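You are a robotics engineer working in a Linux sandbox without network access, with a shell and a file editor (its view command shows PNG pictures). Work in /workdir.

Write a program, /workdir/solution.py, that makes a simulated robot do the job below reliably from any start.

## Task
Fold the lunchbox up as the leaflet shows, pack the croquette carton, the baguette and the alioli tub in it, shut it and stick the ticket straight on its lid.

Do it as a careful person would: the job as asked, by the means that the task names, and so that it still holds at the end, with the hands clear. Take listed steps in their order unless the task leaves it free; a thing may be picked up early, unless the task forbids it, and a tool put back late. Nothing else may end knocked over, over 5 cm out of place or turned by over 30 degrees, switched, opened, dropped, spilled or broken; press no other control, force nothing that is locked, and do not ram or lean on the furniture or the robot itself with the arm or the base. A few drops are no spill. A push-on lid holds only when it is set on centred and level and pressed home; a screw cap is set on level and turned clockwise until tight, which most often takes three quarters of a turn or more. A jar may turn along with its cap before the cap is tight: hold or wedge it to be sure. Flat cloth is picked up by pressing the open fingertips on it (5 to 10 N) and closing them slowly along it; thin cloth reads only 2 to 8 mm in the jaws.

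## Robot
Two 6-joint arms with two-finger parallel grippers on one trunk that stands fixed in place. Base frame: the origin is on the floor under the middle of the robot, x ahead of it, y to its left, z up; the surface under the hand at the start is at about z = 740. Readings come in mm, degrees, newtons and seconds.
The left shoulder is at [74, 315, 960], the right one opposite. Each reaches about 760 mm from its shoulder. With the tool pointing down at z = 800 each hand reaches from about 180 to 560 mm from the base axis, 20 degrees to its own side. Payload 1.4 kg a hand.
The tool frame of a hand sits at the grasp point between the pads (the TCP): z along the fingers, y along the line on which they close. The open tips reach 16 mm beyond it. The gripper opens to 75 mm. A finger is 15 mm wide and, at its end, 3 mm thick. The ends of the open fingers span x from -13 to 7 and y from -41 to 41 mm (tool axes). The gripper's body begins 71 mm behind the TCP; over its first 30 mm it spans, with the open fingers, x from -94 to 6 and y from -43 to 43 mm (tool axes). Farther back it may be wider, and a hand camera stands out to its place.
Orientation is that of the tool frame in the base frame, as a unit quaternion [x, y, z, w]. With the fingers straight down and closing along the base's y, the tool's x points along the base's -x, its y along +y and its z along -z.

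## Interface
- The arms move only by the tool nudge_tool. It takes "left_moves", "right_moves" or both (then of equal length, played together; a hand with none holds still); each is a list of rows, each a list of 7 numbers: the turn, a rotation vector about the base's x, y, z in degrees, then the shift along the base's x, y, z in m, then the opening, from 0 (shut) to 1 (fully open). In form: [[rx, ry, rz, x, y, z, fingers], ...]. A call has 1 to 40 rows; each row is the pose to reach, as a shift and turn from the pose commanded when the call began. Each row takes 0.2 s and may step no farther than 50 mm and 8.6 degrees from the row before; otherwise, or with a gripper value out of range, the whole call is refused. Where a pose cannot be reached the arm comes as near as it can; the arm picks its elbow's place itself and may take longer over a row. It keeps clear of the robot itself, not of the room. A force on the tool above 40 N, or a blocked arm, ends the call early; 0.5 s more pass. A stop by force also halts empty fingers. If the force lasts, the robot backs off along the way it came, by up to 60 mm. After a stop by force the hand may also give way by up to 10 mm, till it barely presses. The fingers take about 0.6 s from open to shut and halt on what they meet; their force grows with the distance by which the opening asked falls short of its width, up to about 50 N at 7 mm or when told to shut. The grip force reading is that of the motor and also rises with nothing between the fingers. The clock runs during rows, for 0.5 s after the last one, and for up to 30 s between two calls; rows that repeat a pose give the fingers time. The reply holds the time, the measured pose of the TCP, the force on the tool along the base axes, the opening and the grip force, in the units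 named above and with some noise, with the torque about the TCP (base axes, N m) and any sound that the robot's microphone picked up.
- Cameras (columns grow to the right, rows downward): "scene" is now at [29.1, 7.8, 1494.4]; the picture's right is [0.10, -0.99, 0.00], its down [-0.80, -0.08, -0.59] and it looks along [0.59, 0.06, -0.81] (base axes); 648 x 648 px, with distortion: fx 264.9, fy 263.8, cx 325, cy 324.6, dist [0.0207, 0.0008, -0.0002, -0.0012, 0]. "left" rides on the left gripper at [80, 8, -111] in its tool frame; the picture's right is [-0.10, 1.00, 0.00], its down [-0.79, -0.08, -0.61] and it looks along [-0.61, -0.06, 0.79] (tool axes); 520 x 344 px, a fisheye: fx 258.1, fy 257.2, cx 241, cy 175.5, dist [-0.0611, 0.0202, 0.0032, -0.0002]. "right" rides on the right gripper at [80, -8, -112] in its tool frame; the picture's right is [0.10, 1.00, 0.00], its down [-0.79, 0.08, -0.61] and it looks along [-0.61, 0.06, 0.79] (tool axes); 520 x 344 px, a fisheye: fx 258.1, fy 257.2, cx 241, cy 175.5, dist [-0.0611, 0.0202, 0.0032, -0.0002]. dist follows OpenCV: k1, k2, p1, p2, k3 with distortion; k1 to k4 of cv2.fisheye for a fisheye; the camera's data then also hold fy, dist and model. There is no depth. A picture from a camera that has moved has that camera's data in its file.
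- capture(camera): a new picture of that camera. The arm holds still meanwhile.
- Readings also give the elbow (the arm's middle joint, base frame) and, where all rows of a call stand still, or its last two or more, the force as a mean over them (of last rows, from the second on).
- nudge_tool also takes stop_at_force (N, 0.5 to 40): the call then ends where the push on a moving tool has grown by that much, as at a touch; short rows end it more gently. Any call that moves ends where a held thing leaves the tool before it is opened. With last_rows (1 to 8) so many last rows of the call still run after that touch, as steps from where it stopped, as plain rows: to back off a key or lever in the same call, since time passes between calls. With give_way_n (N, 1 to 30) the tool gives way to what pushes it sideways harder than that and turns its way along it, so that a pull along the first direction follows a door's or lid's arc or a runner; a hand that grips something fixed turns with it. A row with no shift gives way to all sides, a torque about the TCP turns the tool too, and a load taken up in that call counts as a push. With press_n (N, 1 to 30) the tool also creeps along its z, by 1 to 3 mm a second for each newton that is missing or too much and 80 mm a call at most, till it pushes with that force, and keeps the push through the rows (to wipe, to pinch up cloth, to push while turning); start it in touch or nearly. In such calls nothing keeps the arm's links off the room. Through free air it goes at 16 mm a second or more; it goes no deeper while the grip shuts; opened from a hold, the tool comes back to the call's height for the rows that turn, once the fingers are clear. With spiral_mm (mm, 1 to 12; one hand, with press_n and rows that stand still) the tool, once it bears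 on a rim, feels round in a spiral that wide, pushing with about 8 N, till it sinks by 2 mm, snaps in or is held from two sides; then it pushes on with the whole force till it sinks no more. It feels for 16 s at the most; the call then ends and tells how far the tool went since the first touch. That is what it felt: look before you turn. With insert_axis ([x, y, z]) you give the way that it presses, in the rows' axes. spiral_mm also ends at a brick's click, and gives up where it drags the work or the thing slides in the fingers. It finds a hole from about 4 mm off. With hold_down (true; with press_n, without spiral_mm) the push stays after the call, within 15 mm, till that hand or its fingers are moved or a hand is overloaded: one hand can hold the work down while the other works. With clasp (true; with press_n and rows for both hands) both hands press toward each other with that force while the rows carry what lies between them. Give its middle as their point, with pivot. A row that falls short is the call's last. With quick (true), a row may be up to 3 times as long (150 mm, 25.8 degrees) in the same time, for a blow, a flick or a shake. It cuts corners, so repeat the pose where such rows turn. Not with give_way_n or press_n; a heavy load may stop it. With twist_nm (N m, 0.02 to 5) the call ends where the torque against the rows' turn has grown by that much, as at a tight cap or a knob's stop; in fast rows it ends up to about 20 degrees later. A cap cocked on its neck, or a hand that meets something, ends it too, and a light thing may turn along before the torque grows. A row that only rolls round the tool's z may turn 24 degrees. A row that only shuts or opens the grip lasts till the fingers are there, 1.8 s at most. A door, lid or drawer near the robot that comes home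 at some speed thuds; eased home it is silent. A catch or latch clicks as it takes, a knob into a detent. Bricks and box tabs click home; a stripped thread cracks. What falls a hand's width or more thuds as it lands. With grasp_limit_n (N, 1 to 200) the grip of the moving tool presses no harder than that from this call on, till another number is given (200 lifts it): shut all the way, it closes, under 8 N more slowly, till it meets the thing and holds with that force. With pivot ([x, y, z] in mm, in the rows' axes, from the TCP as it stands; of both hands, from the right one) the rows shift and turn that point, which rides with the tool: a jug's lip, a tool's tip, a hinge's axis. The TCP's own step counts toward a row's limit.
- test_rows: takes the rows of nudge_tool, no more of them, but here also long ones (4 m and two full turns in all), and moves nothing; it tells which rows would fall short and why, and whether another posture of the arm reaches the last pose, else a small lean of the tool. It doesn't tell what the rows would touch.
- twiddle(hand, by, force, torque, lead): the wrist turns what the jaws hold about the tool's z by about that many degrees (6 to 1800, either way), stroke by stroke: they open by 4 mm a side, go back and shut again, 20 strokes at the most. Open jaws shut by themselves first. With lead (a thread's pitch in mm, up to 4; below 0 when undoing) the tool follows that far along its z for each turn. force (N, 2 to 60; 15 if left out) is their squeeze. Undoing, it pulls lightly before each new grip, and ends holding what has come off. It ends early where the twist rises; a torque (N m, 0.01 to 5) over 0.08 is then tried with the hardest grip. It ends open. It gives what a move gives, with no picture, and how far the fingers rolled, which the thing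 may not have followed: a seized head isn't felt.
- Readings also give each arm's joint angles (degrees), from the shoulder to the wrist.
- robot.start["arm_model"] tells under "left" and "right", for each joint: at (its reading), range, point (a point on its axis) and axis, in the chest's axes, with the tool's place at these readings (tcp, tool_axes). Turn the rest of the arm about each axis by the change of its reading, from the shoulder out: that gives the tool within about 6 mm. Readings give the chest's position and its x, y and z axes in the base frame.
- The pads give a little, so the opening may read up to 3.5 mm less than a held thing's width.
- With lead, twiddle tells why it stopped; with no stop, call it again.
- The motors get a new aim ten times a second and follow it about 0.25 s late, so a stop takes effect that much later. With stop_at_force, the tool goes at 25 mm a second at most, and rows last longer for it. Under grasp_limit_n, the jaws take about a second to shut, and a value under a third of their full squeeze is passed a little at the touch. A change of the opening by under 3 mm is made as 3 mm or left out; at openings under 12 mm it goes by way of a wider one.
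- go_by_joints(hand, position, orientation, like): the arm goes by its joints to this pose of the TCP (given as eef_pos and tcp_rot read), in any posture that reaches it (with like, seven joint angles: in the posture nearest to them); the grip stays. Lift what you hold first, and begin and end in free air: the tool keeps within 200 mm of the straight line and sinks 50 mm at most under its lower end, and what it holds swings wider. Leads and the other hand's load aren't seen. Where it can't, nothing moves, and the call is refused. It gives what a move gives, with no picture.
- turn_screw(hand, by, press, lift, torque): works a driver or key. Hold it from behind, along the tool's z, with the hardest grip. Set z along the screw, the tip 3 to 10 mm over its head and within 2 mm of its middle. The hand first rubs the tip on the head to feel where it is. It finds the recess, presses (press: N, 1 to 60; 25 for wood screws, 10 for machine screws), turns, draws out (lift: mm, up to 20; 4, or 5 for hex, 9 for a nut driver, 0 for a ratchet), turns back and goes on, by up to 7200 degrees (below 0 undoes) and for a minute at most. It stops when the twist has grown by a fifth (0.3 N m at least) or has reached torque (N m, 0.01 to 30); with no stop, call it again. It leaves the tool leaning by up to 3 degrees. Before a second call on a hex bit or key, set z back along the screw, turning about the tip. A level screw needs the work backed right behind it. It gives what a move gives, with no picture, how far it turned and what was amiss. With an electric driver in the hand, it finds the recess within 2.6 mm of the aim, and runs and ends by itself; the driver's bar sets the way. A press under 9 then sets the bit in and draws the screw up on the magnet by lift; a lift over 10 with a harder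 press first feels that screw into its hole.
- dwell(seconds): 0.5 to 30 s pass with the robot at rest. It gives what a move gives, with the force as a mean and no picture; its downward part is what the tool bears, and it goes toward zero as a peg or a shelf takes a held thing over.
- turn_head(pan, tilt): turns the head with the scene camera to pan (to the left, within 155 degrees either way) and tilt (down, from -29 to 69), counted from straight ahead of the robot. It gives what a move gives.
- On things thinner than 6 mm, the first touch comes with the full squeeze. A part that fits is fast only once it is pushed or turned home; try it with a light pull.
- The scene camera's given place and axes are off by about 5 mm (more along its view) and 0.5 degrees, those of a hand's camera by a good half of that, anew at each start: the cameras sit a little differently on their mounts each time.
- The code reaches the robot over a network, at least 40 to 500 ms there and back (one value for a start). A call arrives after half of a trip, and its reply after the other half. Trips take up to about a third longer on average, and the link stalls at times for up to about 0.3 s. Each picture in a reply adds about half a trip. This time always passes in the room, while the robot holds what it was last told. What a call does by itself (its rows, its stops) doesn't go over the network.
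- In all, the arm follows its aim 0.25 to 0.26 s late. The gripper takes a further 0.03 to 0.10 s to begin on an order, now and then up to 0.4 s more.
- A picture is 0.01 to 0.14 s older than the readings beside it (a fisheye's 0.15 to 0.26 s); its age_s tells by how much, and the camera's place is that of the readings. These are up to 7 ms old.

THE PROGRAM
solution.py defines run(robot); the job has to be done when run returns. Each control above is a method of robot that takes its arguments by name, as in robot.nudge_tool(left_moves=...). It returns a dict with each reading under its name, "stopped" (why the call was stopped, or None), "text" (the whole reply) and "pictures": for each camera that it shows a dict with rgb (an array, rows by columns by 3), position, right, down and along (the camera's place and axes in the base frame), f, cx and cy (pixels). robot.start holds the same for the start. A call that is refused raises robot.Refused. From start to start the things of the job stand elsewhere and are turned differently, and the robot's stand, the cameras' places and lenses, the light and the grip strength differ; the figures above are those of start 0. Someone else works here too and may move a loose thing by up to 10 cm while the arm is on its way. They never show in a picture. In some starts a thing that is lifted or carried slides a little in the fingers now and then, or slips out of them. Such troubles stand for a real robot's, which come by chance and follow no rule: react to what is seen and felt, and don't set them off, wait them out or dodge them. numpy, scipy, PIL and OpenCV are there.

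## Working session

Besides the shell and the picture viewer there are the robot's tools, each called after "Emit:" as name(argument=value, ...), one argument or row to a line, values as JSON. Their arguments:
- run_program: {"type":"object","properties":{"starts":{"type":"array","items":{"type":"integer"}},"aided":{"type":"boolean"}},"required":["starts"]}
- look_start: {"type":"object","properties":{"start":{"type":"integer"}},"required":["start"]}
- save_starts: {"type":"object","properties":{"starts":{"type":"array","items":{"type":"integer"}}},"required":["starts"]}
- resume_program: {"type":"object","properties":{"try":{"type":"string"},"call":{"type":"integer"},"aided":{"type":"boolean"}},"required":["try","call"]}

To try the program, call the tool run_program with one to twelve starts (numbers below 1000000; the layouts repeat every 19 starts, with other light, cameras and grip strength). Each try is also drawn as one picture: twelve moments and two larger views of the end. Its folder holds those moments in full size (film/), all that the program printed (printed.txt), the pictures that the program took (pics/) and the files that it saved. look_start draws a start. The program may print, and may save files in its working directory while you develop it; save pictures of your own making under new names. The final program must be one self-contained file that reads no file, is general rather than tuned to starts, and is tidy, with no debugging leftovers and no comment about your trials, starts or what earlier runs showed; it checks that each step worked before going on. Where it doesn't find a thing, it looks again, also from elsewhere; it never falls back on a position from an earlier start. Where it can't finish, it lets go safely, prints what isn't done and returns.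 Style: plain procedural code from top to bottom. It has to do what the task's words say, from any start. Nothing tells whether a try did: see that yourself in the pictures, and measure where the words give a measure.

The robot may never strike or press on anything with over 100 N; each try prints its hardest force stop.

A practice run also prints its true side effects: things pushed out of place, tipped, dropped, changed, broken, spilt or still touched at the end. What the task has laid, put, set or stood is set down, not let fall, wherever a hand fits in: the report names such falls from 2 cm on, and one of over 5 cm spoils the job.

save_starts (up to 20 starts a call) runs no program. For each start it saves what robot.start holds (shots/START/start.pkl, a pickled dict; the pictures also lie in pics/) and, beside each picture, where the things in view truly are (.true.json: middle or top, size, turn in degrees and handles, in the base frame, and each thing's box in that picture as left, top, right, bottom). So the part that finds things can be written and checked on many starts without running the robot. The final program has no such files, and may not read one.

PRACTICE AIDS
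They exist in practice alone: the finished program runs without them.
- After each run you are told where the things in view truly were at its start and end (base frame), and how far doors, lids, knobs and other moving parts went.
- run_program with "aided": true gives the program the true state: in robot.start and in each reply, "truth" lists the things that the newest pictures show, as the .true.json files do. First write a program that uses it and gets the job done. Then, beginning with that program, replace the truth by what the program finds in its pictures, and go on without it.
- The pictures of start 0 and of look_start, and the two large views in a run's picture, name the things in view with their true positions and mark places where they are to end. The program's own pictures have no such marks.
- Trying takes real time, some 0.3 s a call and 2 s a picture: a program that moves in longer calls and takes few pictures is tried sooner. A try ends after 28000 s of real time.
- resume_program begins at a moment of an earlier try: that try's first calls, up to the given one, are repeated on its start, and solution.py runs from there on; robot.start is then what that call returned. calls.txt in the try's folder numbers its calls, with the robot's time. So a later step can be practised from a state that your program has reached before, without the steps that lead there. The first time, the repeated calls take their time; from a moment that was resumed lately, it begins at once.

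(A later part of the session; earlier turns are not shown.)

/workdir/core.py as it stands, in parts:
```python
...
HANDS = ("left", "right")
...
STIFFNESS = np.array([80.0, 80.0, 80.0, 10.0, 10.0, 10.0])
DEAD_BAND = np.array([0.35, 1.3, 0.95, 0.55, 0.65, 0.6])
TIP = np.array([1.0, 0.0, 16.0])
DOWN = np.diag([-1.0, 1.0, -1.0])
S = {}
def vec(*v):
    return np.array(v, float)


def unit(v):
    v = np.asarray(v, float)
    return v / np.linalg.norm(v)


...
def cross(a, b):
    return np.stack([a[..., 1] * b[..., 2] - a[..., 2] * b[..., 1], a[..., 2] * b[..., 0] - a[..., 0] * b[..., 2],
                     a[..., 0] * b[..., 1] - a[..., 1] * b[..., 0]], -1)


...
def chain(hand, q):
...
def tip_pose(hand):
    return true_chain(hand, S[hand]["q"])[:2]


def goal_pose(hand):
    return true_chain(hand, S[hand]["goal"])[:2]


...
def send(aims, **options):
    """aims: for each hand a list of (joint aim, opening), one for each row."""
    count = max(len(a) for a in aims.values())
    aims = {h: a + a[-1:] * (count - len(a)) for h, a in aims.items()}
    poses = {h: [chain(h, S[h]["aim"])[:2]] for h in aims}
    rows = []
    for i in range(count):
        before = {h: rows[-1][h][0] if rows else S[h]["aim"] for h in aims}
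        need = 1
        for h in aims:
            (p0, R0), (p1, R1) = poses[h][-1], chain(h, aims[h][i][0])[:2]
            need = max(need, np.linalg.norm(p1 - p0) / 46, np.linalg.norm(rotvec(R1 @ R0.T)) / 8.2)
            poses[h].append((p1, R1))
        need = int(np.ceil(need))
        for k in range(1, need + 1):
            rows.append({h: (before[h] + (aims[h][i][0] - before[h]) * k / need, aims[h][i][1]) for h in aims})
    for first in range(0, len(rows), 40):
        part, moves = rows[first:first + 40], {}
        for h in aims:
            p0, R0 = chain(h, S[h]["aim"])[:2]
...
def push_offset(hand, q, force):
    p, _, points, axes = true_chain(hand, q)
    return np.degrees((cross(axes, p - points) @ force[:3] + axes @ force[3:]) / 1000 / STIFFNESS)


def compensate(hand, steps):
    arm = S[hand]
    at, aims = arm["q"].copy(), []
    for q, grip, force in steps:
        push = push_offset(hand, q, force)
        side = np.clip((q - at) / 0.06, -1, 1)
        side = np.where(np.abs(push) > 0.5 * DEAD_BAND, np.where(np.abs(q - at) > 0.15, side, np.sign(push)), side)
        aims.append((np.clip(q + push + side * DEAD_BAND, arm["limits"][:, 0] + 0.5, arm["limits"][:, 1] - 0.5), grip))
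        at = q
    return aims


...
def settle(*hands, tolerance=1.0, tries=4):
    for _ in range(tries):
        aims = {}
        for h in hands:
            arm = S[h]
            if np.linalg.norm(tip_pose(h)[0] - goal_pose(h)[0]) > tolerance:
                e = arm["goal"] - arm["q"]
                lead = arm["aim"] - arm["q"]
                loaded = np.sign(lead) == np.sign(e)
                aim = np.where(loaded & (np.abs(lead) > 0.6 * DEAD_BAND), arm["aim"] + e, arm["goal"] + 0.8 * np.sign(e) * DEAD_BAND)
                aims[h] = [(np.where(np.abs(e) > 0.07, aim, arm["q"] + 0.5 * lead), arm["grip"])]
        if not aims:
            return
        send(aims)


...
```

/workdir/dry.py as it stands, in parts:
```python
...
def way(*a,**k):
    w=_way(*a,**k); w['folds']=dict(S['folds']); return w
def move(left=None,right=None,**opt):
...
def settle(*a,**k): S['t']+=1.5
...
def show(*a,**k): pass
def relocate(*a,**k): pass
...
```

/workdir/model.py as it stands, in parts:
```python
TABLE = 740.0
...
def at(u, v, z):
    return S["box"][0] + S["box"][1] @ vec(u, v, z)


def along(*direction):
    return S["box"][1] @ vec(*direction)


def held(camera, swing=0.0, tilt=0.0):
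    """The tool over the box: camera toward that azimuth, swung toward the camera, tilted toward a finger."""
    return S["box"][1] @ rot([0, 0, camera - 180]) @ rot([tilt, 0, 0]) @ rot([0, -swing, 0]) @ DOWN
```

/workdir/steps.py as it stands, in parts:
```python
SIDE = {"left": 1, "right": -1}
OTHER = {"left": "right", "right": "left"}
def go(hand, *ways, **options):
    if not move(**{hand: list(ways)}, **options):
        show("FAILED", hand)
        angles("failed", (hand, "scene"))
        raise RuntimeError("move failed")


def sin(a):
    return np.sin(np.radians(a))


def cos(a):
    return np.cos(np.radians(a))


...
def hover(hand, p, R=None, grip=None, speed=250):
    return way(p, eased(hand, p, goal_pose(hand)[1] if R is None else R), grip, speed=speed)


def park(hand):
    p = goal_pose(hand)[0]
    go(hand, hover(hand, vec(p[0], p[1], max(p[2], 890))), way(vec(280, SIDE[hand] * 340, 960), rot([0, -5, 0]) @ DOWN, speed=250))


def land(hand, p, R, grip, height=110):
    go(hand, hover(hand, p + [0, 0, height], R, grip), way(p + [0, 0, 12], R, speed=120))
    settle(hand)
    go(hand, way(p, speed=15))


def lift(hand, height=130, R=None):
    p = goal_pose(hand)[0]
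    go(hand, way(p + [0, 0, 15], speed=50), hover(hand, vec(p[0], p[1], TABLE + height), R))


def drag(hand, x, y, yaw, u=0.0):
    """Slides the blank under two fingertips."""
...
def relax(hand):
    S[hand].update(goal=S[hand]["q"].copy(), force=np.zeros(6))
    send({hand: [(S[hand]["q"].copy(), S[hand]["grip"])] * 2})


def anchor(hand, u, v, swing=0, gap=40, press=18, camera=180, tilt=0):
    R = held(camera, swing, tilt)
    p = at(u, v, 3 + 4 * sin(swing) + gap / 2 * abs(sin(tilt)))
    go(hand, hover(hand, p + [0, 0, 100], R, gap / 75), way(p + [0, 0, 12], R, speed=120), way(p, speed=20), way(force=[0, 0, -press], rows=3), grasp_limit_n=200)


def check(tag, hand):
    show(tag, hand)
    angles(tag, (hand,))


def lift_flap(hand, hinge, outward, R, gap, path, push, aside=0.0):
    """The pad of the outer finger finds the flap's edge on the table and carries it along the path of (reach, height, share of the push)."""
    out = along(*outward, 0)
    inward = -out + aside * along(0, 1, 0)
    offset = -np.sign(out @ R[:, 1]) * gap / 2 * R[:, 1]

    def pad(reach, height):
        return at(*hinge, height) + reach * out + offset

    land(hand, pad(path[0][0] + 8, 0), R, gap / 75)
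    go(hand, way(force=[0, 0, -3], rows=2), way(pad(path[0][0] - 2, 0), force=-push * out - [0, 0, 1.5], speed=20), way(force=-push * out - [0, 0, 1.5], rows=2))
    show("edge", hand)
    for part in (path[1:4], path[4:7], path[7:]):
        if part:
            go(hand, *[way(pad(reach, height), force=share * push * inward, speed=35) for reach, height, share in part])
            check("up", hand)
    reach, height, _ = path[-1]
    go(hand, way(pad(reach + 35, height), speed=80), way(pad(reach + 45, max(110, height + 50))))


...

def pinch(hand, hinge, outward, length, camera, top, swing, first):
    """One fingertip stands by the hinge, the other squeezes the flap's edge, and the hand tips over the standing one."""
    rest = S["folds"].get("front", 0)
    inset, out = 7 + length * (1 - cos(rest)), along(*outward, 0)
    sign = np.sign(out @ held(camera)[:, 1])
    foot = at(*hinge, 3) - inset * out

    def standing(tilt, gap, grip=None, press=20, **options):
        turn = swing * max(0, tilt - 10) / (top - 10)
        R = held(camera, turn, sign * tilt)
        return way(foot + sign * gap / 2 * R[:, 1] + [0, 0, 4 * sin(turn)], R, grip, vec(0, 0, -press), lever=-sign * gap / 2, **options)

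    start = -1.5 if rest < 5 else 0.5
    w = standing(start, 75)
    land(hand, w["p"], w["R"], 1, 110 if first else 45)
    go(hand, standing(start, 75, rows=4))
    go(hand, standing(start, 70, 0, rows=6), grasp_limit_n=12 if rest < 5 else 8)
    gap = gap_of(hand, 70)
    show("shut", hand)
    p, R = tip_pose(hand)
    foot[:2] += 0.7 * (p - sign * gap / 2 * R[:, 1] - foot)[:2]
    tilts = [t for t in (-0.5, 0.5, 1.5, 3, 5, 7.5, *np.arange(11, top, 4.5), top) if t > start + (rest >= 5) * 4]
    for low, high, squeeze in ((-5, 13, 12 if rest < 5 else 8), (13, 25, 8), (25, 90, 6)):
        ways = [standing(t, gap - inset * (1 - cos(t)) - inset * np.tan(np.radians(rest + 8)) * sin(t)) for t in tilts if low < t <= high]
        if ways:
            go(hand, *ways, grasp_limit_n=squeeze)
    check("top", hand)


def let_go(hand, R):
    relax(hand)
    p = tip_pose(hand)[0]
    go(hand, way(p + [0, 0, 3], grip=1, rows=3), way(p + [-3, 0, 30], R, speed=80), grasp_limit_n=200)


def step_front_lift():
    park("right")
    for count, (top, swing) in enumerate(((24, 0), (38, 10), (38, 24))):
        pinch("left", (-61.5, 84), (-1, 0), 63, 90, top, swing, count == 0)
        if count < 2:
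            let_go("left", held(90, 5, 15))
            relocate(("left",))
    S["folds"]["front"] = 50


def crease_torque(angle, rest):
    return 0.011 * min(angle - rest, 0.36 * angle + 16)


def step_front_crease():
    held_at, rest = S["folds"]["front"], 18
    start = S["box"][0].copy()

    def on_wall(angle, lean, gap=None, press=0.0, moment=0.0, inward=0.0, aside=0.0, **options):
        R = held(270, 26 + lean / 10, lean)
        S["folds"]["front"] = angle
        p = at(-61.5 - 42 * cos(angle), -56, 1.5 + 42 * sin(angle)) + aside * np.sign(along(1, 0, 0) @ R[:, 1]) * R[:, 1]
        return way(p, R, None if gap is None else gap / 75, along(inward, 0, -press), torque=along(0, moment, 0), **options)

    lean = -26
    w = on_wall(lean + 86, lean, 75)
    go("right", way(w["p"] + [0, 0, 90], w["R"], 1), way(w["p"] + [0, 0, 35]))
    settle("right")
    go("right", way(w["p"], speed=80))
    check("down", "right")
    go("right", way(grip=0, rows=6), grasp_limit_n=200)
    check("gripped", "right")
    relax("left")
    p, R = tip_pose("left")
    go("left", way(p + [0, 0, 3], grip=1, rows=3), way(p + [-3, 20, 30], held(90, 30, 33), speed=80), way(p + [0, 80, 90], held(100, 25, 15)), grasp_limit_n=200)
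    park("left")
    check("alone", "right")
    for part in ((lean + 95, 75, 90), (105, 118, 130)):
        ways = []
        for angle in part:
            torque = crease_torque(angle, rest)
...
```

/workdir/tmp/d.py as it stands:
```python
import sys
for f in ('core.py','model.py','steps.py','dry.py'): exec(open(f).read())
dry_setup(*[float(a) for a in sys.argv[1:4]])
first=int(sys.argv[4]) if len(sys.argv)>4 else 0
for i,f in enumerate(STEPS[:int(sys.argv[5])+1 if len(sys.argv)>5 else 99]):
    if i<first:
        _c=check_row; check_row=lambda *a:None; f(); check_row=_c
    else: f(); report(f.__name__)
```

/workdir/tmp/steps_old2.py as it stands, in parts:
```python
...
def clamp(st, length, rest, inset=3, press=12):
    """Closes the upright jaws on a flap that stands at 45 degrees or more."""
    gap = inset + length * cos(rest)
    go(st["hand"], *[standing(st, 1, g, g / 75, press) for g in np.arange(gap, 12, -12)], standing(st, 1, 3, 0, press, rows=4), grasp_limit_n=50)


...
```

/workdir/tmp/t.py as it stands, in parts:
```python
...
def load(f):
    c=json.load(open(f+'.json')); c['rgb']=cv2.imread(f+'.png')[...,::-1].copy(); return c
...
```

```bash
cd /workdir && cat > tmp/tourfit.py <<'E'
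import pickle
exec(open('core.py').read())
np.set_printoptions(precision=2,suppress=True,linewidth=200)
def grav(h,q):
    p,R,pts,ax=chain(h,q); g=vec(0,0,-9.81)
    # unit-mass torques of points: hand, hand offset, wrist, forearm, upper arm
    out=[]
    for c,last in ((pts[5]+R[:,2]*100,6),(pts[5]+R[:,2]*100+R[:,0]*50,6),(pts[4],4),(pts[3],3),(pts[2],2)):
        t=(cross(ax,c-pts)@g)/1000; t[last:]=0; out.append(t)
    return np.array(out)
for st in (5,6,7,8):
    data,arms=pickle.load(open(f'runs/043_start{st}/tour.pkl','rb'))
    for h in HANDS:
        S[h]=arms[h]
        Q=np.array([d[h][0] for d in data]); U=np.array([d[h][1] for d in data])-Q; D=np.array([d[h][3] for d in data])-Q
        bias=(U+D)/2; db=np.abs(U-D)/2
        print(st,h,'bias',bias.mean(0),'sd',bias.std(0),'db',db.mean(0),'sd',db.std(0))
        if st==5 and h=='right':
            for q,b,d in zip(Q,bias,db): G=grav(h,q); print('   ',q.round().astype(int),b,d,G[0])
E
python3 tmp/tourfit.py
```

```text
5 left bias [-0.04  0.17  0.09  0.08 -0.04  0.01] sd [0.07 0.12 0.15 0.17 0.1  0.11] db [0.36 1.06 0.98 0.81 0.79 0.67] sd [0.07 0.19 0.15 0.27 0.14 0.08]
5 right bias [-0.02  0.21  0.11  0.03 -0.05 -0.04] sd [0.06 0.09 0.14 0.16 0.1  0.1 ] db [0.38 1.09 0.95 0.62 0.72 0.69] sd [0.08 0.22 0.13 0.22 0.15 0.09]
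    [ 16   7 112  61  90  16] [-0.02  0.34 -0.17  0.18 -0.05  0.08] [0.36 1.14 1.1  0.61 0.65 0.46] [ 0.    2.71  2.39 -0.    0.    0.  ]
    [11 33 77 70 90 11] [ 0.02  0.1   0.36 -0.16  0.1   0.01] [0.29 1.47 1.02 0.64 0.6  0.79] [ 0.    3.85  2.46 -0.    0.    0.  ]
    [ 14   9 111  36  96  13] [-0.03  0.06  0.25 -0.   -0.02  0.02] [0.4  1.25 1.17 0.88 0.72 0.7 ] [ 0.    3.62  3.22  0.84 -0.12  0.  ]
    [ 18  -8 140  -1 104  12] [ 0.02  0.16  0.11  0.2  -0.13 -0.  ] [0.32 0.9  1.15 1.21 0.62 0.66] [ 0.    3.34  3.68  1.51 -0.21  0.  ]
    [12 21 98 26 97  9] [ 0.05  0.17  0.11  0.13 -0.09 -0.  ] [0.21 1.38 1.05 0.82 0.4  0.61] [ 0.    4.48  3.53  1.16 -0.13  0.  ]
    [  0   8 114  47  65   5] [-0.01  0.33  0.13 -0.08 -0.14 -0.01] [0.43 1.12 0.95 0.44 0.9  0.67] [0.   3.1  2.72 0.37 0.54 0.  ]
    [ 25  17 101  61 112  23] [-0.03  0.1   0.18 -0.05 -0.2  -0.22] [0.36 1.01 0.74 0.43 0.85 0.81] [ 0.    3.2   2.43  0.04 -0.5  -0.  ]
    [ 16  10 108  54  84 -33] [-0.03  0.38 -0.18  0.35 -0.01 -0.04] [0.43 1.27 1.03 0.56 0.75 0.73] [0.   3.14 2.7  0.3  0.13 0.  ]
    [ 22  15 103  63  90 -58] [-0.04  0.19  0.08  0.13 -0.2   0.06] [0.38 1.07 0.85 0.58 0.6  0.68] [ 0.    3.06  2.41 -0.    0.    0.  ]
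    [  8   5 114  52  65 -70] [ 0.07  0.13  0.21  0.08  0.14 -0.06] [0.48 0.99 0.87 0.52 0.9  0.83] [0.   2.89 2.67 0.29 0.55 0.  ]
    [ 16 -21 144  21  78 -67] [0.1  0.25 0.13 0.   0.03 0.15] [0.48 0.65 0.77 0.47 0.74 0.79] [0.   2.58 3.51 1.18 0.23 0.  ]
    [ -1  33  88  86  50 -80] [-0.09  0.23  0.03 -0.31  0.06 -0.19] [0.45 1.25 0.91 0.31 0.9  0.69] [ 0.    2.97  1.58 -0.79  0.76  0.  ]
    [ -5   5 122  36  41 -82] [ 0.01  0.27 -0.05  0.2   0.07 -0.  ] [0.46 0.82 0.74 0.46 0.95 0.66] [0.   2.95 2.7  0.44 0.96 0.  ]
    [13 19 96 64 90 13] [-0.08  0.26  0.06 -0.01 -0.15 -0.08] [0.27 1.24 0.93 0.59 0.55 0.67] [ 0.    3.28  2.42 -0.    0.    0.  ]
    [ 13  10 108  57  98  53] [-0.14  0.11  0.28 -0.13 -0.13 -0.17] [0.32 1.13 0.87 0.55 0.65 0.77] [ 0.    3.06  2.62  0.21 -0.18  0.  ]
    [  6  -8 130  38  89  86] [-0.11  0.23  0.17 -0.04 -0.07 -0.11] [0.4  0.8  1.08 0.88 0.8  0.55] [0.   2.69 3.04 0.7  0.03 0.  ]
6 left bias [ 0.02  0.03  0.27 -0.05  0.04  0.04] sd [0.06 0.13 0.14 0.18 0.09 0.09] db [0.38 1.02 0.87 0.71 0.76 0.69] sd [0.04 0.22 0.14 0.18 0.12 0.11]
6 right bias [-0.    0.16  0.14  0.    0.02 -0.08] sd [0.06 0.08 0.1  0.12 0.09 0.08] db [0.37 1.06 1.   0.61 0.82 0.65] sd [0.08 0.19 0.08 0.17 0.13 0.1 ]
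7 left bias [-0.01  0.15  0.12  0.03  0.04  0.  ] sd [0.06 0.1  0.12 0.16 0.1  0.11] db [0.44 1.05 0.99 0.68 0.7  0.64] sd [0.06 0.21 0.14 0.22 0.14 0.09]
7 right bias [-0.04  0.11  0.2  -0.02  0.   -0.03] sd [0.07 0.13 0.14 0.14 0.13 0.08] db [0.42 1.03 1.02 0.76 0.63 0.7 ] sd [0.05 0.21 0.1  0.18 0.11 0.09]
8 left bias [ 0.01  0.07  0.14  0.05  0.05 -0.05] sd [0.06 0.1  0.14 0.18 0.12 0.08] db [0.48 1.06 0.96 0.84 0.79 0.49] sd [0.05 0.2  0.13 0.22 0.11 0.09]
8 right bias [-0.02  0.14  0.14  0.01 -0.01 -0.09] sd [0.08 0.09 0.12 0.15 0.1  0.12] db [0.39 1.03 1.   0.69 0.67 0.59] sd [0.06 0.18 0.1  0.2  0.12 0.1 ]
```

```bash
cd /workdir && cat >> tmp/tourfit.py <<'E'
print('----')
Gs=[];DB=[];B=[]
for st in (5,6,7,8):
    data,arms=pickle.load(open(f'runs/043_start{st}/tour.pkl','rb'))
    for h in HANDS:
        S[h]=arms[h]
        for d in data:
            q=d[h][0]; U=d[h][1]-q; D=d[h][3]-q
            Gs.append(grav(h,q)); DB.append(np.abs(U-D)/2); B.append((U+D)/2)
Gs=np.array(Gs);DB=np.array(DB);B=np.array(B)
def model(x):
    t=np.einsum('k,nkj->nj',x[:5],Gs); return t, x[5:11]+np.abs(t)*x[11:17]*180/np.pi/STIFFNESS
def res(x): return np.r_[(model(x)[1]-DB).ravel(),(x[:2].sum()-1)*10,0.01*x[2:5],0.01*(x[11:17]-0.1)]
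x=least_squares(res,np.r_[1,0,.5,1,1,DEAD_BAND*.5,[.1]*6]).x
print(x); t,m=model(x); print('rms',(m-DB).std(0),'before',(DEAD_BAND-DB).std(0),np.sqrt(((DEAD_BAND-DB)**2).mean(0)))
print('bias/t',[(np.polyfit(t[:,j],B[:,j],1)) for j in (1,2,3,4)])
E
python3 tmp/tourfit.py | sed -n '/----/,$p'
```

```text
----
[ 0.72  0.28  8.9  -0.25  2.64  0.4   0.09  0.09  0.29  0.64  0.64  0.1   0.04  0.04  0.02  0.07 -0.01]
rms [0.07 0.09 0.12 0.14 0.1  0.11] before [0.07 0.2  0.13 0.22 0.14 0.11] [0.09 0.32 0.14 0.28 0.17 0.12]
bias/t [array([ 0.  , -0.01]), array([ 0.01, -0.06]), array([ 0.04, -0.15]), array([ 0.12, -0.01])]
```

```bash
cd /workdir && cat >> tmp/tourfit.py <<'E'
print('====')
for k,name in ((0,'hand'),(2,'wrist')):
  for j in range(6):
    X=np.c_[np.ones(len(DB)),np.abs(Gs[:,k,j])]; c=np.linalg.lstsq(X,DB[:,j],rcond=None)[0]; print(name,j,c.round(3),'%.3f'%(X@c-DB[:,j]).std())
print(B.mean(0))
E
python3 tmp/tourfit.py | sed -n '/====/,$p'
```

```text
====
hand 0 [0.4 0. ] 0.073
hand 1 [0.16 0.28] 0.157
hand 2 [0.64 0.12] 0.118
hand 3 [0.58 0.27] 0.183
hand 4 [0.64 0.33] 0.106
hand 5 [   0.63 1574.06] 0.114
wrist 0 [0.4 0. ] 0.073
wrist 1 [-0.11  0.35] 0.087
wrist 2 [-0.1   0.38] 0.119
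wrist 3 [0.25 0.93] 0.144
wrist 4 [0.73 0.  ] 0.143
wrist 5 [0.64 0.  ] 0.115
[-0.01  0.13  0.15  0.02  0.01 -0.03]
```

```bash
cd /workdir && grep -h ">>" runs/*/printed.txt | sed 's/>> [0-9.]* //' | cut -c1-330 | sed 's/[0-9]\+/N/g' | sort | uniq -c | sort -rn | head -20
```

```text
     18    stops so far: N, the hardest at N N
     13    right hand out of reach, approached as far as the arm can: row N (row N: the arm would meet the robot's body; short by N.N mm and N.N degrees)
      3    stopped in row N (right hand): the force on the tool passed its limit at N N (the readings are from after the stop); the commanded pose is now the measured one
      1    stopped in row N (right hand): the held thing left the tool; the commanded pose is now the measured one
      1    stopped in row N (left hand): the held thing left the tool; the commanded pose is now the measured one
      1    stopped in row N (left hand): the force on the tool passed its limit at N N (the readings are from after the stop); the commanded pose is now the measured one
      1    right hand out of reach, approached as far as the arm can: row N (row N: the arm would meet the other arm; short by N.N mm and N.N degrees)
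      1    left hand out of reach, approached as far as the arm can: row N (row N: the arm would meet the other arm; short by N.N mm and N.N degrees)
```

```bash
cd /workdir && sed -n '/^def sweep/,/^STEPS/p' runs/036_start5/solution.py; cat runs/036_start5/printed.txt | cut -c1-170; grep -A22 "===== 1" runs/032_start5/printed.txt | cut -c1-170
```

```text
def sweep(hand, hinge, outward, R, a, stages, torque):
    out = along(*outward, 0)

    def pad(angle, share=1.0, **o):
        normal = -sin(angle) * out + vec(0, 0, cos(angle))
        return way(at(*hinge, 1.5 + a * sin(angle)) + a * cos(angle) * out - 4.5 * normal, force=share * normal * torque * (0.45 * angle + 4) / a, **o)
    first = pad(stages[0][0] - 15, 0)["p"]
    go(hand, way(first + [0, 0, 90], R, 0, speed=250), way(first, speed=100))
    for part in stages:
        go(hand, *[pad(angle, speed=45) for angle in part])
        check("sweep", hand)
    go(hand, way(rows=2), way(goal_pose(hand)[0] + [0, 0, 80], speed=100))


def test_overfold():
    park("left")
    anchor("right", -85, -72, 0, 20, tilt=14)
    sweep("left", (-88, 99.8), (0, 1), held(180, 0, -12), 40, ((60, 80, 100, 120), (135,), (150,), (165,), (178,)), 3.0)
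    lift("right")
    relocate(("left",))


STEPS = STEPS[:5] + [test_overfold]
===== 5 test_overfold call 109
  ## at #110 [413.9  -1.2  -1.8]  LBE=62 LFE=64 RBE=66 RFE=65
sweep t=162 l tip [-85.8  70.3  38. ] err [  2.2 -13.4  -0.4] rot 3.3 F [-3.  3.  1.] M [ 4.  0. -3.] gap 0.0
  ## sweep #115 [413.9  -1.2  -1.8]  LFE=132 RBE=66 RFE=65
sweep t=163 l tip [-86.5  61.6  31.4] err [  1.5 -13.1  -1.5] rot 3.1 F [-2.  2.  2.] M [ 1.  2. -6.] gap 0.0
  ## sweep #117 [413.9  -1.2  -1.8]  LFE=144 RBE=66 RFE=65
sweep t=164 l tip [-87.   56.8  21.6] err [  1.  -10.6  -3.8] rot 2.5 F [-3.  2.  2.] M [-4.  4. -3.] gap 0.0
  ## sweep #119 [413.9  -1.2  -1.8]  LFE=158 RBE=66 RFE=65
sweep t=166 l tip [-87.6  59.4   9.8] err [ 0.4 -2.9 -6.4] rot 0.3 F [-1.  3. 10.] M [-2. 26. -8.] gap 0.0
  ## sweep #121 [413.9  -1.2  -1.8]  LFE=172 RBE=66 RFE=65
sweep t=167 l tip [-88.3  60.1   8.9] err [-0.3  0.1  1.5] rot 0.3 F [-0.  1. 11.] M [-2.  6. -4.] gap 0.0
  ## sweep #123 [413.9  -1.2  -1.8]  LFE=172 RBE=66 RFE=65
  ## at #126 [413.9  -1.2  -1.8]  LBE=62 LFE=94 RBE=66 RFE=65
  ## at #127 [413.9  -1.2  -1.8]  LBE=62 LFE=94 RBE=66 RFE=65
===== 1 step_back_ears call 10
  ## at #11 [337.2   2.4  -2.2]  
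edge t=27 l tip [ 85.5 115.5   6.3] err [-2.5 -1.7  2.3] rot 0.8 F [2. 6. 2.] M [20.  3. -3.] gap 75.0
up t=29 l tip [ 86.5 107.7  36.9] err [-1.5 -1.3  0.5] rot 0.9 F [-0.  5.  0.] M [19. -5.  2.] gap 75.0
  ## up #22 [337.1   2.3  -2.2]  LBE=32
up t=31 l tip [85.6 74.  61.8] err [-2.4 -3.2  3.1] rot 0.9 F [-5.  2.  2.] M [11. -7. -2.] gap 75.0
  ## up #24 [337.1   2.3  -2.2]  LBE=76
up t=33 l tip [86.7 32.  56.1] err [ -1.3 -18.5  16.1] rot 3.7 F [-3.  1.  4.] M [16.  4. -1.] gap 74.7
  ## up #26 [337.1   2.3  -2.2]  LBE=125
  ## at #29 [337.1   2.3  -2.2]  LBE=62
edge t=53 r tip [  86.  -115.4    7.6] err [-2.   1.8  3.7] rot 0.9 F [-2. -8.  2.] M [-22.   8.   1.] gap 75.0
up t=55 r tip [  86.1 -108.1   37.5] err [-1.9  0.9  1.1] rot 0.9 F [-1. -5. -1.] M [-18.  -5.   1.] gap 75.0
  ## up #40 [337.1   2.3  -2.2]  LBE=62 RBE=31
up t=57 r tip [ 85.4 -73.8  63. ] err [-2.6  3.4  4.4] rot 1.0 F [-4. -4.  2.] M [-12.   2.   5.] gap 74.7
  ## up #42 [337.1   2.3  -2.2]  LBE=62 RBE=76
up t=59 r tip [ 87.  -32.8  45.9] err [-1.  17.8  6. ] rot 3.4 F [-2. -2.  0.] M [-0.  2.  3.] gap 74.7
  ## up #44 [337.1   2.3  -2.2]  LBE=62 RBE=132
  ## at #47 [337.1   2.3  -2.2]  LBE=62 RBE=66
===== 2 step_back_wall call 47
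  ## at #48 [337.1   2.3  -2.2]  LBE=62 RBE=66
gripped t=73 r tip [ 82.5 -98.6  33.7] err [-3.   1.2  2.2] rot 0.5 F [-6. -3.  2.] M [  3. -27.  -1.] gap 2.1
  ## gripped #55 [337.2   2.4  -2.2]  LBE=62 RBE=89
top t=83 r tip [ 47.3 -97.4  37.6] err [-3.3  2.4 -0.8] rot 0.8 F [-1.  0.  7.] M [-5. 37.  5.] gap 2.1
```

```bash
cd /workdir && cp steps.py tmp/steps_old3.py
python3 - <<'E'
s=open('core.py').read()
s=s.replace("DEAD_BAND = np.array([0.35, 1.3, 0.95, 0.55, 0.65, 0.6])\n","""FRICTION = np.array([0.4, -0.11, -0.1, 0.25, 0.64, 0.64])
FRICTION_GROWTH = np.array([0.0, 0.00343, 0.00373, 0.0091, 0.0032, 0.0])
SAG = np.array([0.0, 0.13, 0.15, 0.0, 0.0, 0.0])
""")
s=s.replace('''def compensate(hand, steps):''','''def dead_band(hand, q):
    """How far each joint's aim has to lead before the joint moves; it grows with the weight that the joint bears."""
    _, R, points, axes = chain(hand, q)
    arms = points[4] - points
    arms[4] = points[5] + 100 * R[:, 2] - points[4]
    return FRICTION + FRICTION_GROWTH * np.abs(cross(axes, arms)[:, 2])


def compensate(hand, steps):''')
s=s.replace('''        push = push_offset(hand, q, force)
        side''','''        push, band = push_offset(hand, q, force), dead_band(hand, q)
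        side''')
s=s.replace("0.5 * DEAD_BAND, np.where","0.5 * band, np.where").replace("q + push + side * DEAD_BAND","q + push + side * band - SAG")
s=s.replace('''                loaded = np.sign(lead) == np.sign(e)
                aim = np.where(loaded & (np.abs(lead) > 0.6 * DEAD_BAND), arm["aim"] + e, arm["goal"] + 0.8 * np.sign(e) * DEAD_BAND)''','''                loaded, band = np.sign(lead) == np.sign(e), dead_band(h, arm["q"])
                aim = np.where(loaded & (np.abs(lead) > 0.6 * band), arm["aim"] + e, arm["goal"] + 0.9 * np.sign(e) * band - SAG)''')
s=s.replace('''            for h in aims:
                S[h].update(aim=S[h]["q"].copy(), goal=S[h]["q"].copy())
            return False''','''            for h in HANDS if reply["stopped"] else aims:
                S[h].update(aim=S[h]["q"].copy(), goal=S[h]["q"].copy(), force=np.zeros(6))
            return False''')
open('core.py','w').write(s)
E
grep -n DEAD_BAND *.py | grep -v solution
```

```text
(no output)
```

```bash
cd /workdir && python3 - <<'E'
s=open('steps.py').read()
head=s[:s.index('def lift_flap')]
pinch=s[s.index('def pinch('):s.index('def step_front_lift')]
new='''def find_edge(hand, p, R, push):
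    """Lands beside a flat flap and slides the fingertip along the table against its edge."""
    land(hand, p - 10 * unit(push), R, 1)
    go(hand, way(force=[0, 0, -3], rows=2), way(p, force=push - [0, 0, 1.5], speed=20), way(force=push - [0, 0, 1.5], rows=2))
    show("edge", hand)


def pad_way(s, u, reach, height, force, gap=75, lean=6, pitch=0, finger=1, **options):
    """The outer (finger=1) or inner fingertip at a place of side s; force is (inward, upward)."""
    R = held(180, pitch, -s * lean)
    p = at(u, s * reach, height) - finger * s * gap / 2 * R[:, 1]
    return way(p, R, gap / 75, along(0, -s * force[0], force[1]), lever=finger * s * gap / 2, **options)


def step_place():
    drag("right", 325, 0, 0)


def fold_back_ear(hand):
    s = SIDE[hand]
    park(hand)
    anchor(OTHER[hand], 85, -s * 58, 0, 10, tilt=s * 8)

    def on(angle, radius, force, **options):
        S["folds"][hand + " back ear"] = angle
        lift_off = 3.0 * (angle > 80)
        return pad_way(s, 88, 99.8 + radius * cos(angle) + lift_off * sin(angle), radius * sin(angle) - 2 * lift_off * min(0, cos(angle)), force, speed=35, **options)

    w = on(0, 54.7, (0, 0))
    find_edge(hand, w["p"], w["R"], along(0, -6 * s, 0))
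    go(hand, *[on(angle, 56.7, (push, 0)) for angle, push in ((8, 6), (20, 5.4), (35, 4.8), (50, 3.5), (63, 2), (75, 1))])
    check("up", hand)
    go(hand, on(100, 42, (0.5, 0), gap=60, lean=12), on(125, 40, (0.5, -0.5), gap=40, lean=20), on(150, 40, (0.5, -2), gap=30, lean=26), on(175, 40, (0, -7), gap=25, lean=28))
    check("flat", hand)
    go(hand, on(140, 40, (0, 0), gap=30, lean=24), way(on(110, 90, (0, 0), gap=40, lean=15)["p"], speed=100))
    S["folds"][hand + " back ear"] = 92
    lift(OTHER[hand])
    relocate((hand,))


def step_back_ears():
    for hand in HANDS:
        fold_back_ear(hand)


def set_angle(fold, angle):
    return max(0.36 * angle, 0.55 * (angle - 8))


def on_ear(hand, angle, grip=None, press=0.0, moment=0.0, **options):
    """The hand on its back ear, with the back wall at that angle."""
    a, b = 24, 30
    S["folds"]["back"] = angle
    p = at(61.5 + a * cos(angle) - b * sin(angle), SIDE[hand] * 99.3, 1.5 + a * sin(angle) + b * cos(angle))
    return way(p, held(180, angle - S[hand]["lag"]), grip, vec(0, 0, -press), torque=along(0, -moment, 0), **options)


def grip_ear(hand, angle, lag):
    S[hand]["lag"] = lag
    w = on_ear(hand, angle)
    go(hand, hover(hand, w["p"] - 90 * w["R"][:, 2], w["R"], 0.6), way(w["p"] - 40 * w["R"][:, 2], w["R"]))
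    settle(hand)
    go(hand, on_ear(hand, angle, speed=60), way(grip=0, rows=5), grasp_limit_n=200)
    check("gripped", hand)


def turn_wall(hand, top, rest, press=3.0):
    start = S["folds"].get("back", 0)
    return [on_ear(hand, a, None, press, WALL_SPRING * (a - max(rest, set_angle("back", a))), speed=70) for a in np.linspace(start, top, 2 + int(abs(top - start) / 8))[1:]]


def leave_ear(hand):
    p, R = goal_pose(hand)
    go(hand, way(grip=0.5, rows=3), way(p - 55 * R[:, 2]), hover(hand, at(-20, SIDE[hand] * 130, 170), held(180, 15)))


WALL_SPRING = 0.007


def step_back_wall():
    grip_ear("right", 0, 4)
    go("right", *turn_wall("right", 58, 0))
    check("top", "right")
    grip_ear("left", 58, 36)
    S["box"] = (vec(395, 0, TABLE), np.eye(3))
    move(**{hand: [on_ear(hand, 58, None, 2, 0.1, speed=70)] for hand in HANDS})
    check("carried", "left")
    leave_ear("right")
    go("left", *turn_wall("left", 90, 0))
    check("top", "left")
    go("left", *turn_wall("left", 46, 46, 2))
    leave_ear("left")
    relocate(("left",))


'''
front='''def step_front_lift():
    park("right")
    for count, (top, swing) in enumerate(((24, 0), (38, 10), (38, 24))):
        pinch("left", (-61.5, 84), (-1, 0), 63, 90, top, swing, count == 0)
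        if count < 2:
            let_go("left", held(90, 5, 15))
            relocate(("left",))
    S["folds"]["front"] = 60


def step_front_crease():
    radius = 42.0

    def on_wall(angle, lean, gap=None, press=0.0, moment=0.0, inward=0.0, swing=34, **options):
        R = held(270, swing, lean)
        S["folds"]["front"] = angle
        p = at(-61.5 - radius * cos(angle), -56, 1.5 + radius * sin(angle))
        if gap is not None and gap < 70:
            p = p - (gap / 2 - 1.5) * R[:, 1] * np.sign(R[:, 1] @ along(-1, 0, 0)) + (3 * cos(angle - 90 - lean) - 3) * along(-1, 0, 0) * 0
        return way(p, R, None if gap is None else gap / 75, along(inward, 0, -press), torque=along(0, moment, 0), **options)

    w = on_wall(60, -26, 75)
    go("right", way(w["p"] + [0, 0, 90], w["R"], 1), way(w["p"] + [0, 0, 35]))
    settle("right")
    go("right", way(w["p"], speed=60))
    check("down", "right")
    go("right", way(grip=0, rows=6), grasp_limit_n=200)
    check("gripped", "right")
    relax("left")
    p, R = tip_pose("left")
    move(left=[way(p + [0, 0, 3], grip=1, rows=3)], grasp_limit_n=200)
    go("left", way(p + [-3, 20, 30], held(90, 30, 33), 1, speed=80), way(p + [0, 80, 90], held(100, 25, 15)))
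    park("left")
    S["box"] = (vec(368, 0, TABLE), np.eye(3))
    go("right", on_wall(75, -15, None, 2, 0.2, -1, speed=50))
    check("carried", "right")
    ways = []
    for angle in (90, 105, 120, 134):
        torque = WALL_SPRING * (angle - set_angle("front", angle))
        press = torque / 0.09 + max(0, angle - 100) / 3
        ways.append(on_wall(angle, angle - 90, None, press, torque + press * radius / 1000 * cos(angle), speed=60))
    go("right", *ways)
    check("stroke", "right")
    p, R = tip_pose("right")
    lean = np.degrees(np.arcsin(abs(R[2, 1])))
    radius = (p[2] - TABLE - 1.5) / cos(lean)
    S["box"][0][0] = p[0] + 61.5 - radius * sin(lean)
    print("lean", lean, "radius", radius, "box", S["box"][0])
    angle = 90 + lean
    go("right", on_wall(angle, lean, 3, 17, 0, 4, rows=2), on_wall(angle + 3, lean - 3, 16, 17, 0, 4, rows=3))
    check("open", "right")
    for angle, lean, inward in ((150, 28, 3), (165, 12, 2), (178, 2, 0)):
        go("right", on_wall(angle, lean, 32, 20, 0, inward, 20, speed=40))
        check("down", "right")
    go("right", on_wall(150, 5, 40, 8, 0, 0, 15, speed=60), on_wall(115, 5, 50, 2, 0, 0, 15, speed=60))
    go("right", way(goal_pose("right")[0] + [-10, 0, 70], speed=100))
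    S["folds"]["front"] = 90
    relocate(("right",))


def fold_front_ear(hand):
    s = SIDE[hand]
    R = held(180 - 80 * s, 10)

    def on(angle, radius, gap, push=1.5, behind=20, **options):
        S["folds"][hand + " front ear"] = max(0, angle)
        p = at(-61.5 + radius * sin(angle) - 8 * cos(angle) - gap / 2, s * (99.8 + radius * cos(angle) + behind), 45)
        return way(p, R, gap / 75, push * along(cos(angle), -s * sin(angle), 0), **{"speed": 45, **options})

    w = on(-25, 30, 0, 0)
    go(hand, hover(hand, w["p"] + [0, 0, 70], R, 0), way(w["p"] + [0, 0, 25], R))
    settle(hand)
    go(hand, way(w["p"], speed=60), on(10, 30, 0), on(35, 30, 22), on(60, 30, 40), on(90, 30, 48, behind=17), on(120, 30, 48, behind=12), on(140, 38, 44, behind=6))
    check("swept", hand)
    S["folds"][hand + " front ear"] = 175
    p = at(-60, s * 72, 45)
    go(hand, way(p + along(6, 0, 0), grip=0.35, rows=2), way(p, grip=0, rows=5), grasp_limit_n=25)
    check("clamped", hand)
    S["folds"][hand + " front ear"] = 92
    go(hand, way(p + along(8, 0, 0), grip=0.5, rows=3), way(p + along(10, 0, 60), speed=80), grasp_limit_n=200)


def side_point(outer, curl, length):
    """Where a point of the inner wall is, as (distance from the box's middle, height)."""
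    return (103.2 + 63.1 * cos(outer) + 6.8 * cos(outer + curl / 2) + length * cos(outer + curl),
            1.5 + 63.1 * sin(outer) + 6.8 * sin(outer + curl / 2) + length * sin(outer + curl))


def on_side(hand, outer, curl, length, force, **options):
    S["folds"].update({hand + " outer": outer, hand + " top": curl / 2, hand + " inner": curl / 2})
    reach, height = side_point(outer, curl, length)
    return pad_way(SIDE[hand], 0, reach + 1.5 * sin(outer + curl), height - 1.5 * cos(outer + curl), force, **{"speed": 45, **options})


def raise_side(hand):
    s = SIDE[hand]
    w = on_side(hand, 0, 0, 59.2, (0, 0), pitch=8)
    find_edge(hand, w["p"], w["R"], along(0, -6 * s, 0))
    go(hand, *[on_side(hand, outer, curl, 61.2, (push, 0), pitch=8) for outer, curl, push in ((3, 3, 6), (9, 9, 5.4), (18, 18, 4.5), (28, 28, 3.5), (38, 36, 2.5), (50, 40, 2))])
    check("up", hand)
    go(hand, on_side(hand, 64, 42, 45, (2, 0), pitch=8), on_side(hand, 76, 42, 42, (2, 0), pitch=8))
    check("up", hand)
    w = on_side(hand, 38, 14, 61, (0, 0), pitch=8, speed=100)
    go(hand, on_side(hand, 55, 25, 50, (0, 0), pitch=8, speed=100), w, way(w["p"] + along(0, s * 10, 50)))


def prepare_side(hand):
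    s = SIDE[hand]
    park(hand)
    anchor(OTHER[hand], -10, -s * 55, 10, 10, tilt=s * 8)
    fold_front_ear(hand)
    relocate((hand,))
    raise_side(hand)
    relocate((hand,))


def roll_side(hand):
    outer, curl = S["folds"][hand + " outer"], S["folds"][hand + " top"] + S["folds"][hand + " inner"]
    s, common = SIDE[hand], dict(pitch=30, finger=-1)
    w = on_side(hand, outer, curl, 45, (0, 0), gap=0, lean=18, **common)
    p = w["p"] + along(0, s * 25, 0)
    go(hand, hover(hand, p + [0, 0, 70], w["R"], 0), way(p, w["R"], speed=100))
    go(hand, on_side(hand, 55, curl + 6, 45, (1, 0), gap=0, lean=18, **common), on_side(hand, 72, 28, 44, (2, 0), gap=10, lean=14, **common), on_side(hand, 88, 40, 42, (3, -1), gap=30, lean=8, **common))
    check("up", hand)
    go(hand, on_side(hand, 90, 65, 42, (2, -3), gap=55, lean=3, **common), on_side(hand, 90, 90, 42, (1, -4), gap=70, lean=0, **common))
    check("level", hand)
    go(hand, on_side(hand, 90, 115, 42, (0, -5), gap=62, lean=0, **common), on_side(hand, 90, 140, 42, (0, -5), gap=44, lean=0, **common))
    check("down", hand)
    w = on_side(hand, 90, 180, 42, (0, -4), gap=10, lean=0, rows=5, **common)
    go(hand, w, way(grip=0, force=[0, 0, -4], rows=4), grasp_limit_n=200)
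    check("squeezed", hand)
    go(hand, way(grip=0.5, rows=3), way(w["p"] - 70 * w["R"][:, 2]))
    relocate((hand,))


def step_right_prepare():
    prepare_side("right")
    lift("left")


def step_right_roll():
    grip_ear("left", S["folds"]["back"], 36)
    go("left", *turn_wall("left", 91, 46, 8))
    check("held", "left")
    roll_side("right")
    leave_ear("left")


def step_left_prepare():
    prepare_side("left")


def step_left_roll():
    roll_side("left")
    lift("right")


STEPS = [step_place, step_back_ears, step_back_wall, step_front_lift, step_front_crease, step_right_prepare, step_right_roll, step_left_prepare, step_left_roll]
'''
open('steps.py','w').write(head+new+pinch+front)
E
python3 tmp/d.py 337 2 -2 1 8
```

```text
== step_back_ears t=61 l:[-9 -6 70 28 64 -9]..[ 29  52 110  73  90  29] r:[-9 -6 66 28 64 -9]..[ 39  52 110  71  89  39]
     left left back ear 4 finger [88. 64. 47.]
     right right back ear 4 finger [ 88. -64.  47.]
     both LIMIT -4 [ 88.  53.  92.  85. -58.  56.]
== step_back_wall t=92 r:[ 24   9  62 -33  73  24]..[ 46  52 146  74 126  33] l:[ 26  11  80 -35  88  26]..[ 39  46 138  55 121  36]
     left tuck 4 rail [ 85.  58. 130.]
     left left back ear 0 finger [49. 99. 38.]
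     right right back ear 0 finger [ 85. -99.  31.]
== step_front_lift t=145 r:[-9 -6 99 53 89 -9]..[ 29  15 111  71  97  28] l:[ 26  16  72  21  52 -64]..[ 51  59 126  77  98  23]
     left base 6 finger [-81.  84.  26.]
lean 43.99860460754583 radius 41.9990023635097 box [368.   0. 740.]
== step_front_crease t=181 r:[ -5 -18  73 -28  42 -64]..[ 46  61 152  73  89 -10] l:[ -9 -16  84 -29  52 -64]..[ 43  53 161  71  89  -9]
     left base 5 finger [-81.  84.  27.]
     left front 5 finger [-81.  84.  26.]
     left left front ear 8 finger [-81.  84.  26.]
     right front 0 finger [-83. -56.  38.]
     right right back ear 0 finger [-30. -56.  30.]
     left PLATE 7 rail [-84. 104.  56.]
== step_right_prepare t=225 r:[ -9  -7  92  20  75 -49]..[ 44  31 131  71  89  34] l:[-1 -5 98 21 88 -1]..[ 35  37 114  66  89  36]
     left left back ear 6 finger [-10.  55.   4.]
     right front 0 finger [-55. -72.  45.]
     right right front ear 0 finger [-58. -72.  45.]
     right right inner 3 finger [  -0. -115.  112.]
     both LIMIT -3 [-10.  55.   4. -52. -72.  60.]
== step_right_roll t=252 l:[ 28   4  86 -38  92  28]..[ 50  41 149  54 129  35] r:[ 15  -8 111   3  83  20]..[ 42  24 140  44 110  38]
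     left PLATE 0 cam [-14.  99.  57.]
     left left back ear 0 finger [57. 99. 40.]
     right right front ear 0 finger [ -0. -93.  33.]
     right right back ear 0 finger [  -0. -100.   23.]
     right right outer 0 finger [ -0. -98.  25.]
     right right top 0 finger [ -0. -93.  33.]
     right right inner 0 finger [  -0. -138.  106.]
     right PLATE 7 cam [ -35. -100.   83.]
== step_left_prepare t=292 l:[ -9  -7  95  20  83 -46]..[ 44  31 131  71  98  34] r:[ 35  13 102  21  89  36]..[ 40  37 123  41 104  38]
     left front 0 finger [-55.  72.  45.]
     left lid 0 finger [ -0.  83. 113.]
     left tuck 0 rail [-38. 103. 107.]
     left left front ear 0 finger [-58.  72.  45.]
     left left inner 3 finger [ -0. 115. 112.]
     left left wing 0 rail [ -0. 195.   4.]
     right lid 0 rail [-10. -55.  82.]
     right tuck 0 finger [-10. -55. 104.]
     right right front ear 8 finger [-10. -55.   4.]
     right right outer 6 rail [-10. -55.   4.]
     right right top 5 rail [-10. -55.   4.]
     right right inner 4 finger [-10. -55.   4.]
     right right wing 0 rail [-10. -55.  38.]
     both LIMIT 1 [-52.  72.  60. -10. -55.   4.]
== step_left_roll t=308 l:[ 15  -8 111   3  83  20]..[ 42  24 140  44 110  38] r:[35 23 98 23 89 36]..[ 35  35 109  46  89  36]
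     left PLATE 7 cam [-35. 100.  83.]
     left left front ear 0 finger [-0. 93. 33.]
     left left back ear 0 finger [ -0. 100.  23.]
     left left outer 0 finger [-0. 98. 25.]
     left left top 0 finger [-0. 93. 33.]
     left left inner 0 finger [ -0. 138. 106.]
     right lid 0 rail [-10. -55.   4.]
     right tuck 0 rail [-10. -55.  93.]
     right right front ear 8 finger [-10. -55.   4.]
     right right outer 6 rail [-10. -55.   4.]
     right right top 5 rail [-10. -55.   4.]
     right right inner 4 finger [-10. -55.   4.]
     right right wing 0 rail [-10. -55.   4.]
```

```bash
cd /workdir && python3 - <<'E'
s=open('steps.py').read()
s=s.replace('''    go(hand, way(grip=0.5, rows=3), way(p - 55 * R[:, 2]), hover(hand, at(-20, SIDE[hand] * 130, 170), held(180, 15)))''','''    go(hand, way(grip=0.4, rows=3), way(p + along(-20, 0, 45)), hover(hand, at(-35, SIDE[hand] * 150, 170), held(180, 25)))''')
s=s.replace('''    grip_ear("right", 0, 4)
''','''    go("left", hover("left", at(-35, 150, 170), held(180, 25)))
    grip_ear("right", 0, 4)
''')
s=s.replace("swing=34, **options","swing=30, **options").replace("at(-61.5 - radius * cos(angle), -56,","at(-61.5 - radius * cos(angle), -46,").replace("(90, 105, 120, 134)","(90, 105, 120, 132)")
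s=s.replace(''' + (3 * cos(angle - 90 - lean) - 3) * along(-1, 0, 0) * 0''','')
s=s.replace('''way(w["p"] - 70 * w["R"][:, 2]))
    relocate((hand,))''','''way(w["p"] + along(-10, 0, 70)))
    relocate((hand,))''')
s=s[:s.index('def prepare_side')]+s[s.index('def roll_side'):s.index('def step_right_prepare')]+'''def hold_base(hand):
    anchor(hand, -12, SIDE[hand] * 55, 10, 10, tilt=-SIDE[hand] * 8)


def step_front_ears():
    for hand in HANDS:
        go(hand, hover(hand, at(-60, SIDE[hand] * 180, 150), held(180, 10)))
        hold_base(OTHER[hand])
        fold_front_ear(hand)
        relocate((hand,))
        if hand == "left":
            lift("right")


def step_raise_sides():
    raise_side("right")
    relocate(("right",))
    lift("left")
    go("left", hover("left", at(-20, 200, 150), held(180, 10)))
    hold_base("right")
    raise_side("left")
    relocate(("left",))
    lift("right")
    go("right", hover("right", at(-30, -200, 170), held(180, 30)))


def step_right_roll():
    grip_ear("left", S["folds"]["back"], 36)
    go("left", *turn_wall("left", 91, 46, 8))
    check("held", "left")
    roll_side("right")
    leave_ear("left")


def step_left_roll():
    anchor("right", -12, -50, 28, 10)
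    roll_side("left")
    lift("right")


STEPS = [step_place, step_back_ears, step_back_wall, step_front_lift, step_front_crease, step_front_ears, step_raise_sides, step_right_roll, step_left_roll]
'''
open('steps.py','w').write(s)
E
python3 tmp/d.py 337 2 -2 2 8
```

```text
== step_back_wall t=93 l:[ 26 -10  82 -35  87  26]..[ 39  46 138  57 121  36] r:[ 24   2  62 -33  73  24]..[ 46  52 146  74 126  33]
     left left back ear 0 finger [49. 99. 38.]
     right right back ear 0 finger [ 85. -99.  31.]
== step_front_lift t=146 r:[ -9  -7 110  40  89  -9]..[ 30   2 117  71 102  27] l:[ 26   3  72  21  52 -64]..[ 51  59 126  77 101  22]
     left base 6 finger [-81.  84.  26.]
lean 41.99812602448185 radius 41.998605659699415 box [368.   0. 740.]
== step_front_crease t=182 r:[ -4 -16  70 -22  45 -61]..[ 49  61 147  73  91 -10] l:[ -9 -16  84 -29  52 -64]..[ 43  53 161  71  89  -9]
     left base 5 finger [-81.  84.  27.]
     left front 5 finger [-81.  84.  26.]
     left left front ear 8 finger [-81.  84.  26.]
     right front 0 finger [-83. -46.  38.]
     right right back ear 0 rail [-24. -46.  25.]
     both LIMIT 8 [-82.  87.  32. -83. -46.  38.]
     left PLATE 7 rail [-84. 104.  56.]
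== step_front_ears t=227 l:[  0  -6 102  21  83 -46]..[ 44  36 131  65  94  36] r:[ 25   3  97  21  76 -46]..[ 44  36 131  50  94  36]
     left front 0 finger [-55.  72.  45.]
     left left front ear 0 finger [-58.  72.  45.]
     left left back ear 7 finger [-12.  55.   4.]
     right front 0 finger [-55. -72.  45.]
     right right front ear 0 finger [-58. -72.  45.]
     right right back ear 7 finger [-12. -55.   4.]
     both LIMIT -9 [-50.  72. 105. -12. -55.  93.]
== step_raise_sides t=275 r:[ 13 -11  95  20  84 -33]..[ 41  36 130  51 102  36] l:[13  9 95 20 86 14]..[ 35  35 121  51  93  36]
     left left front ear 8 finger [-12.  55.   4.]
     left left back ear 7 finger [-12.  55.   4.]
     left left inner 3 finger [ -0. 115. 112.]
     right right front ear 8 finger [-12. -55.   4.]
     right right back ear 7 finger [-12. -55.   4.]
     right right inner 3 finger [  -0. -115.  112.]
     both LIMIT 7 [-12.  55.   4.  -0. -62. 111.]
== step_right_roll t=300 l:[ 24  -3  86 -38  91  24]..[ 46  41 145  54 126  32] r:[ 15 -11 124   3  83  21]..[ 39  24 140  31 109  35]
     left left front ear 0 finger [31. 99. 25.]
     left left back ear 0 finger [57. 99. 40.]
     left left outer 0 finger [31. 99. 25.]
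     left left top 4 finger [31. 99. 25.]
     left left inner 0 rail [36. 99. 30.]
     right right front ear 0 finger [ -0. -93.  33.]
     right right back ear 0 finger [  -0. -100.   23.]
     right right outer 0 finger [ -0. -98.  25.]
     right right top 0 finger [ -0. -93.  33.]
     right right inner 0 finger [  -0. -138.  106.]
== step_left_roll t=320 r:[ 42  15 109   7 109  38]..[ 45  32 120  34 109  41] l:[ 15  -8 124   3  83  22]..[ 39  24 140  35 109  35]
     right PLATE -17 cam [-12. -50.   5.]
     left left front ear 0 finger [-0. 93. 33.]
     left left back ear 0 finger [ -0. 100.  23.]
     left left outer 0 finger [-0. 98. 25.]
     left left top 0 finger [-0. 93. 33.]
     left left inner 0 finger [ -0. 138. 106.]
     right right front ear 6 rail [-12. -50.   5.]
     right right outer 7 rail [-12. -50.   5.]
     right right top 2 rail [-12. -50.   5.]
     right right inner 3 rail [-12. -50.   5.]
     both LIMIT -22 [-10. 100.  93. -12. -50.  93.]
```

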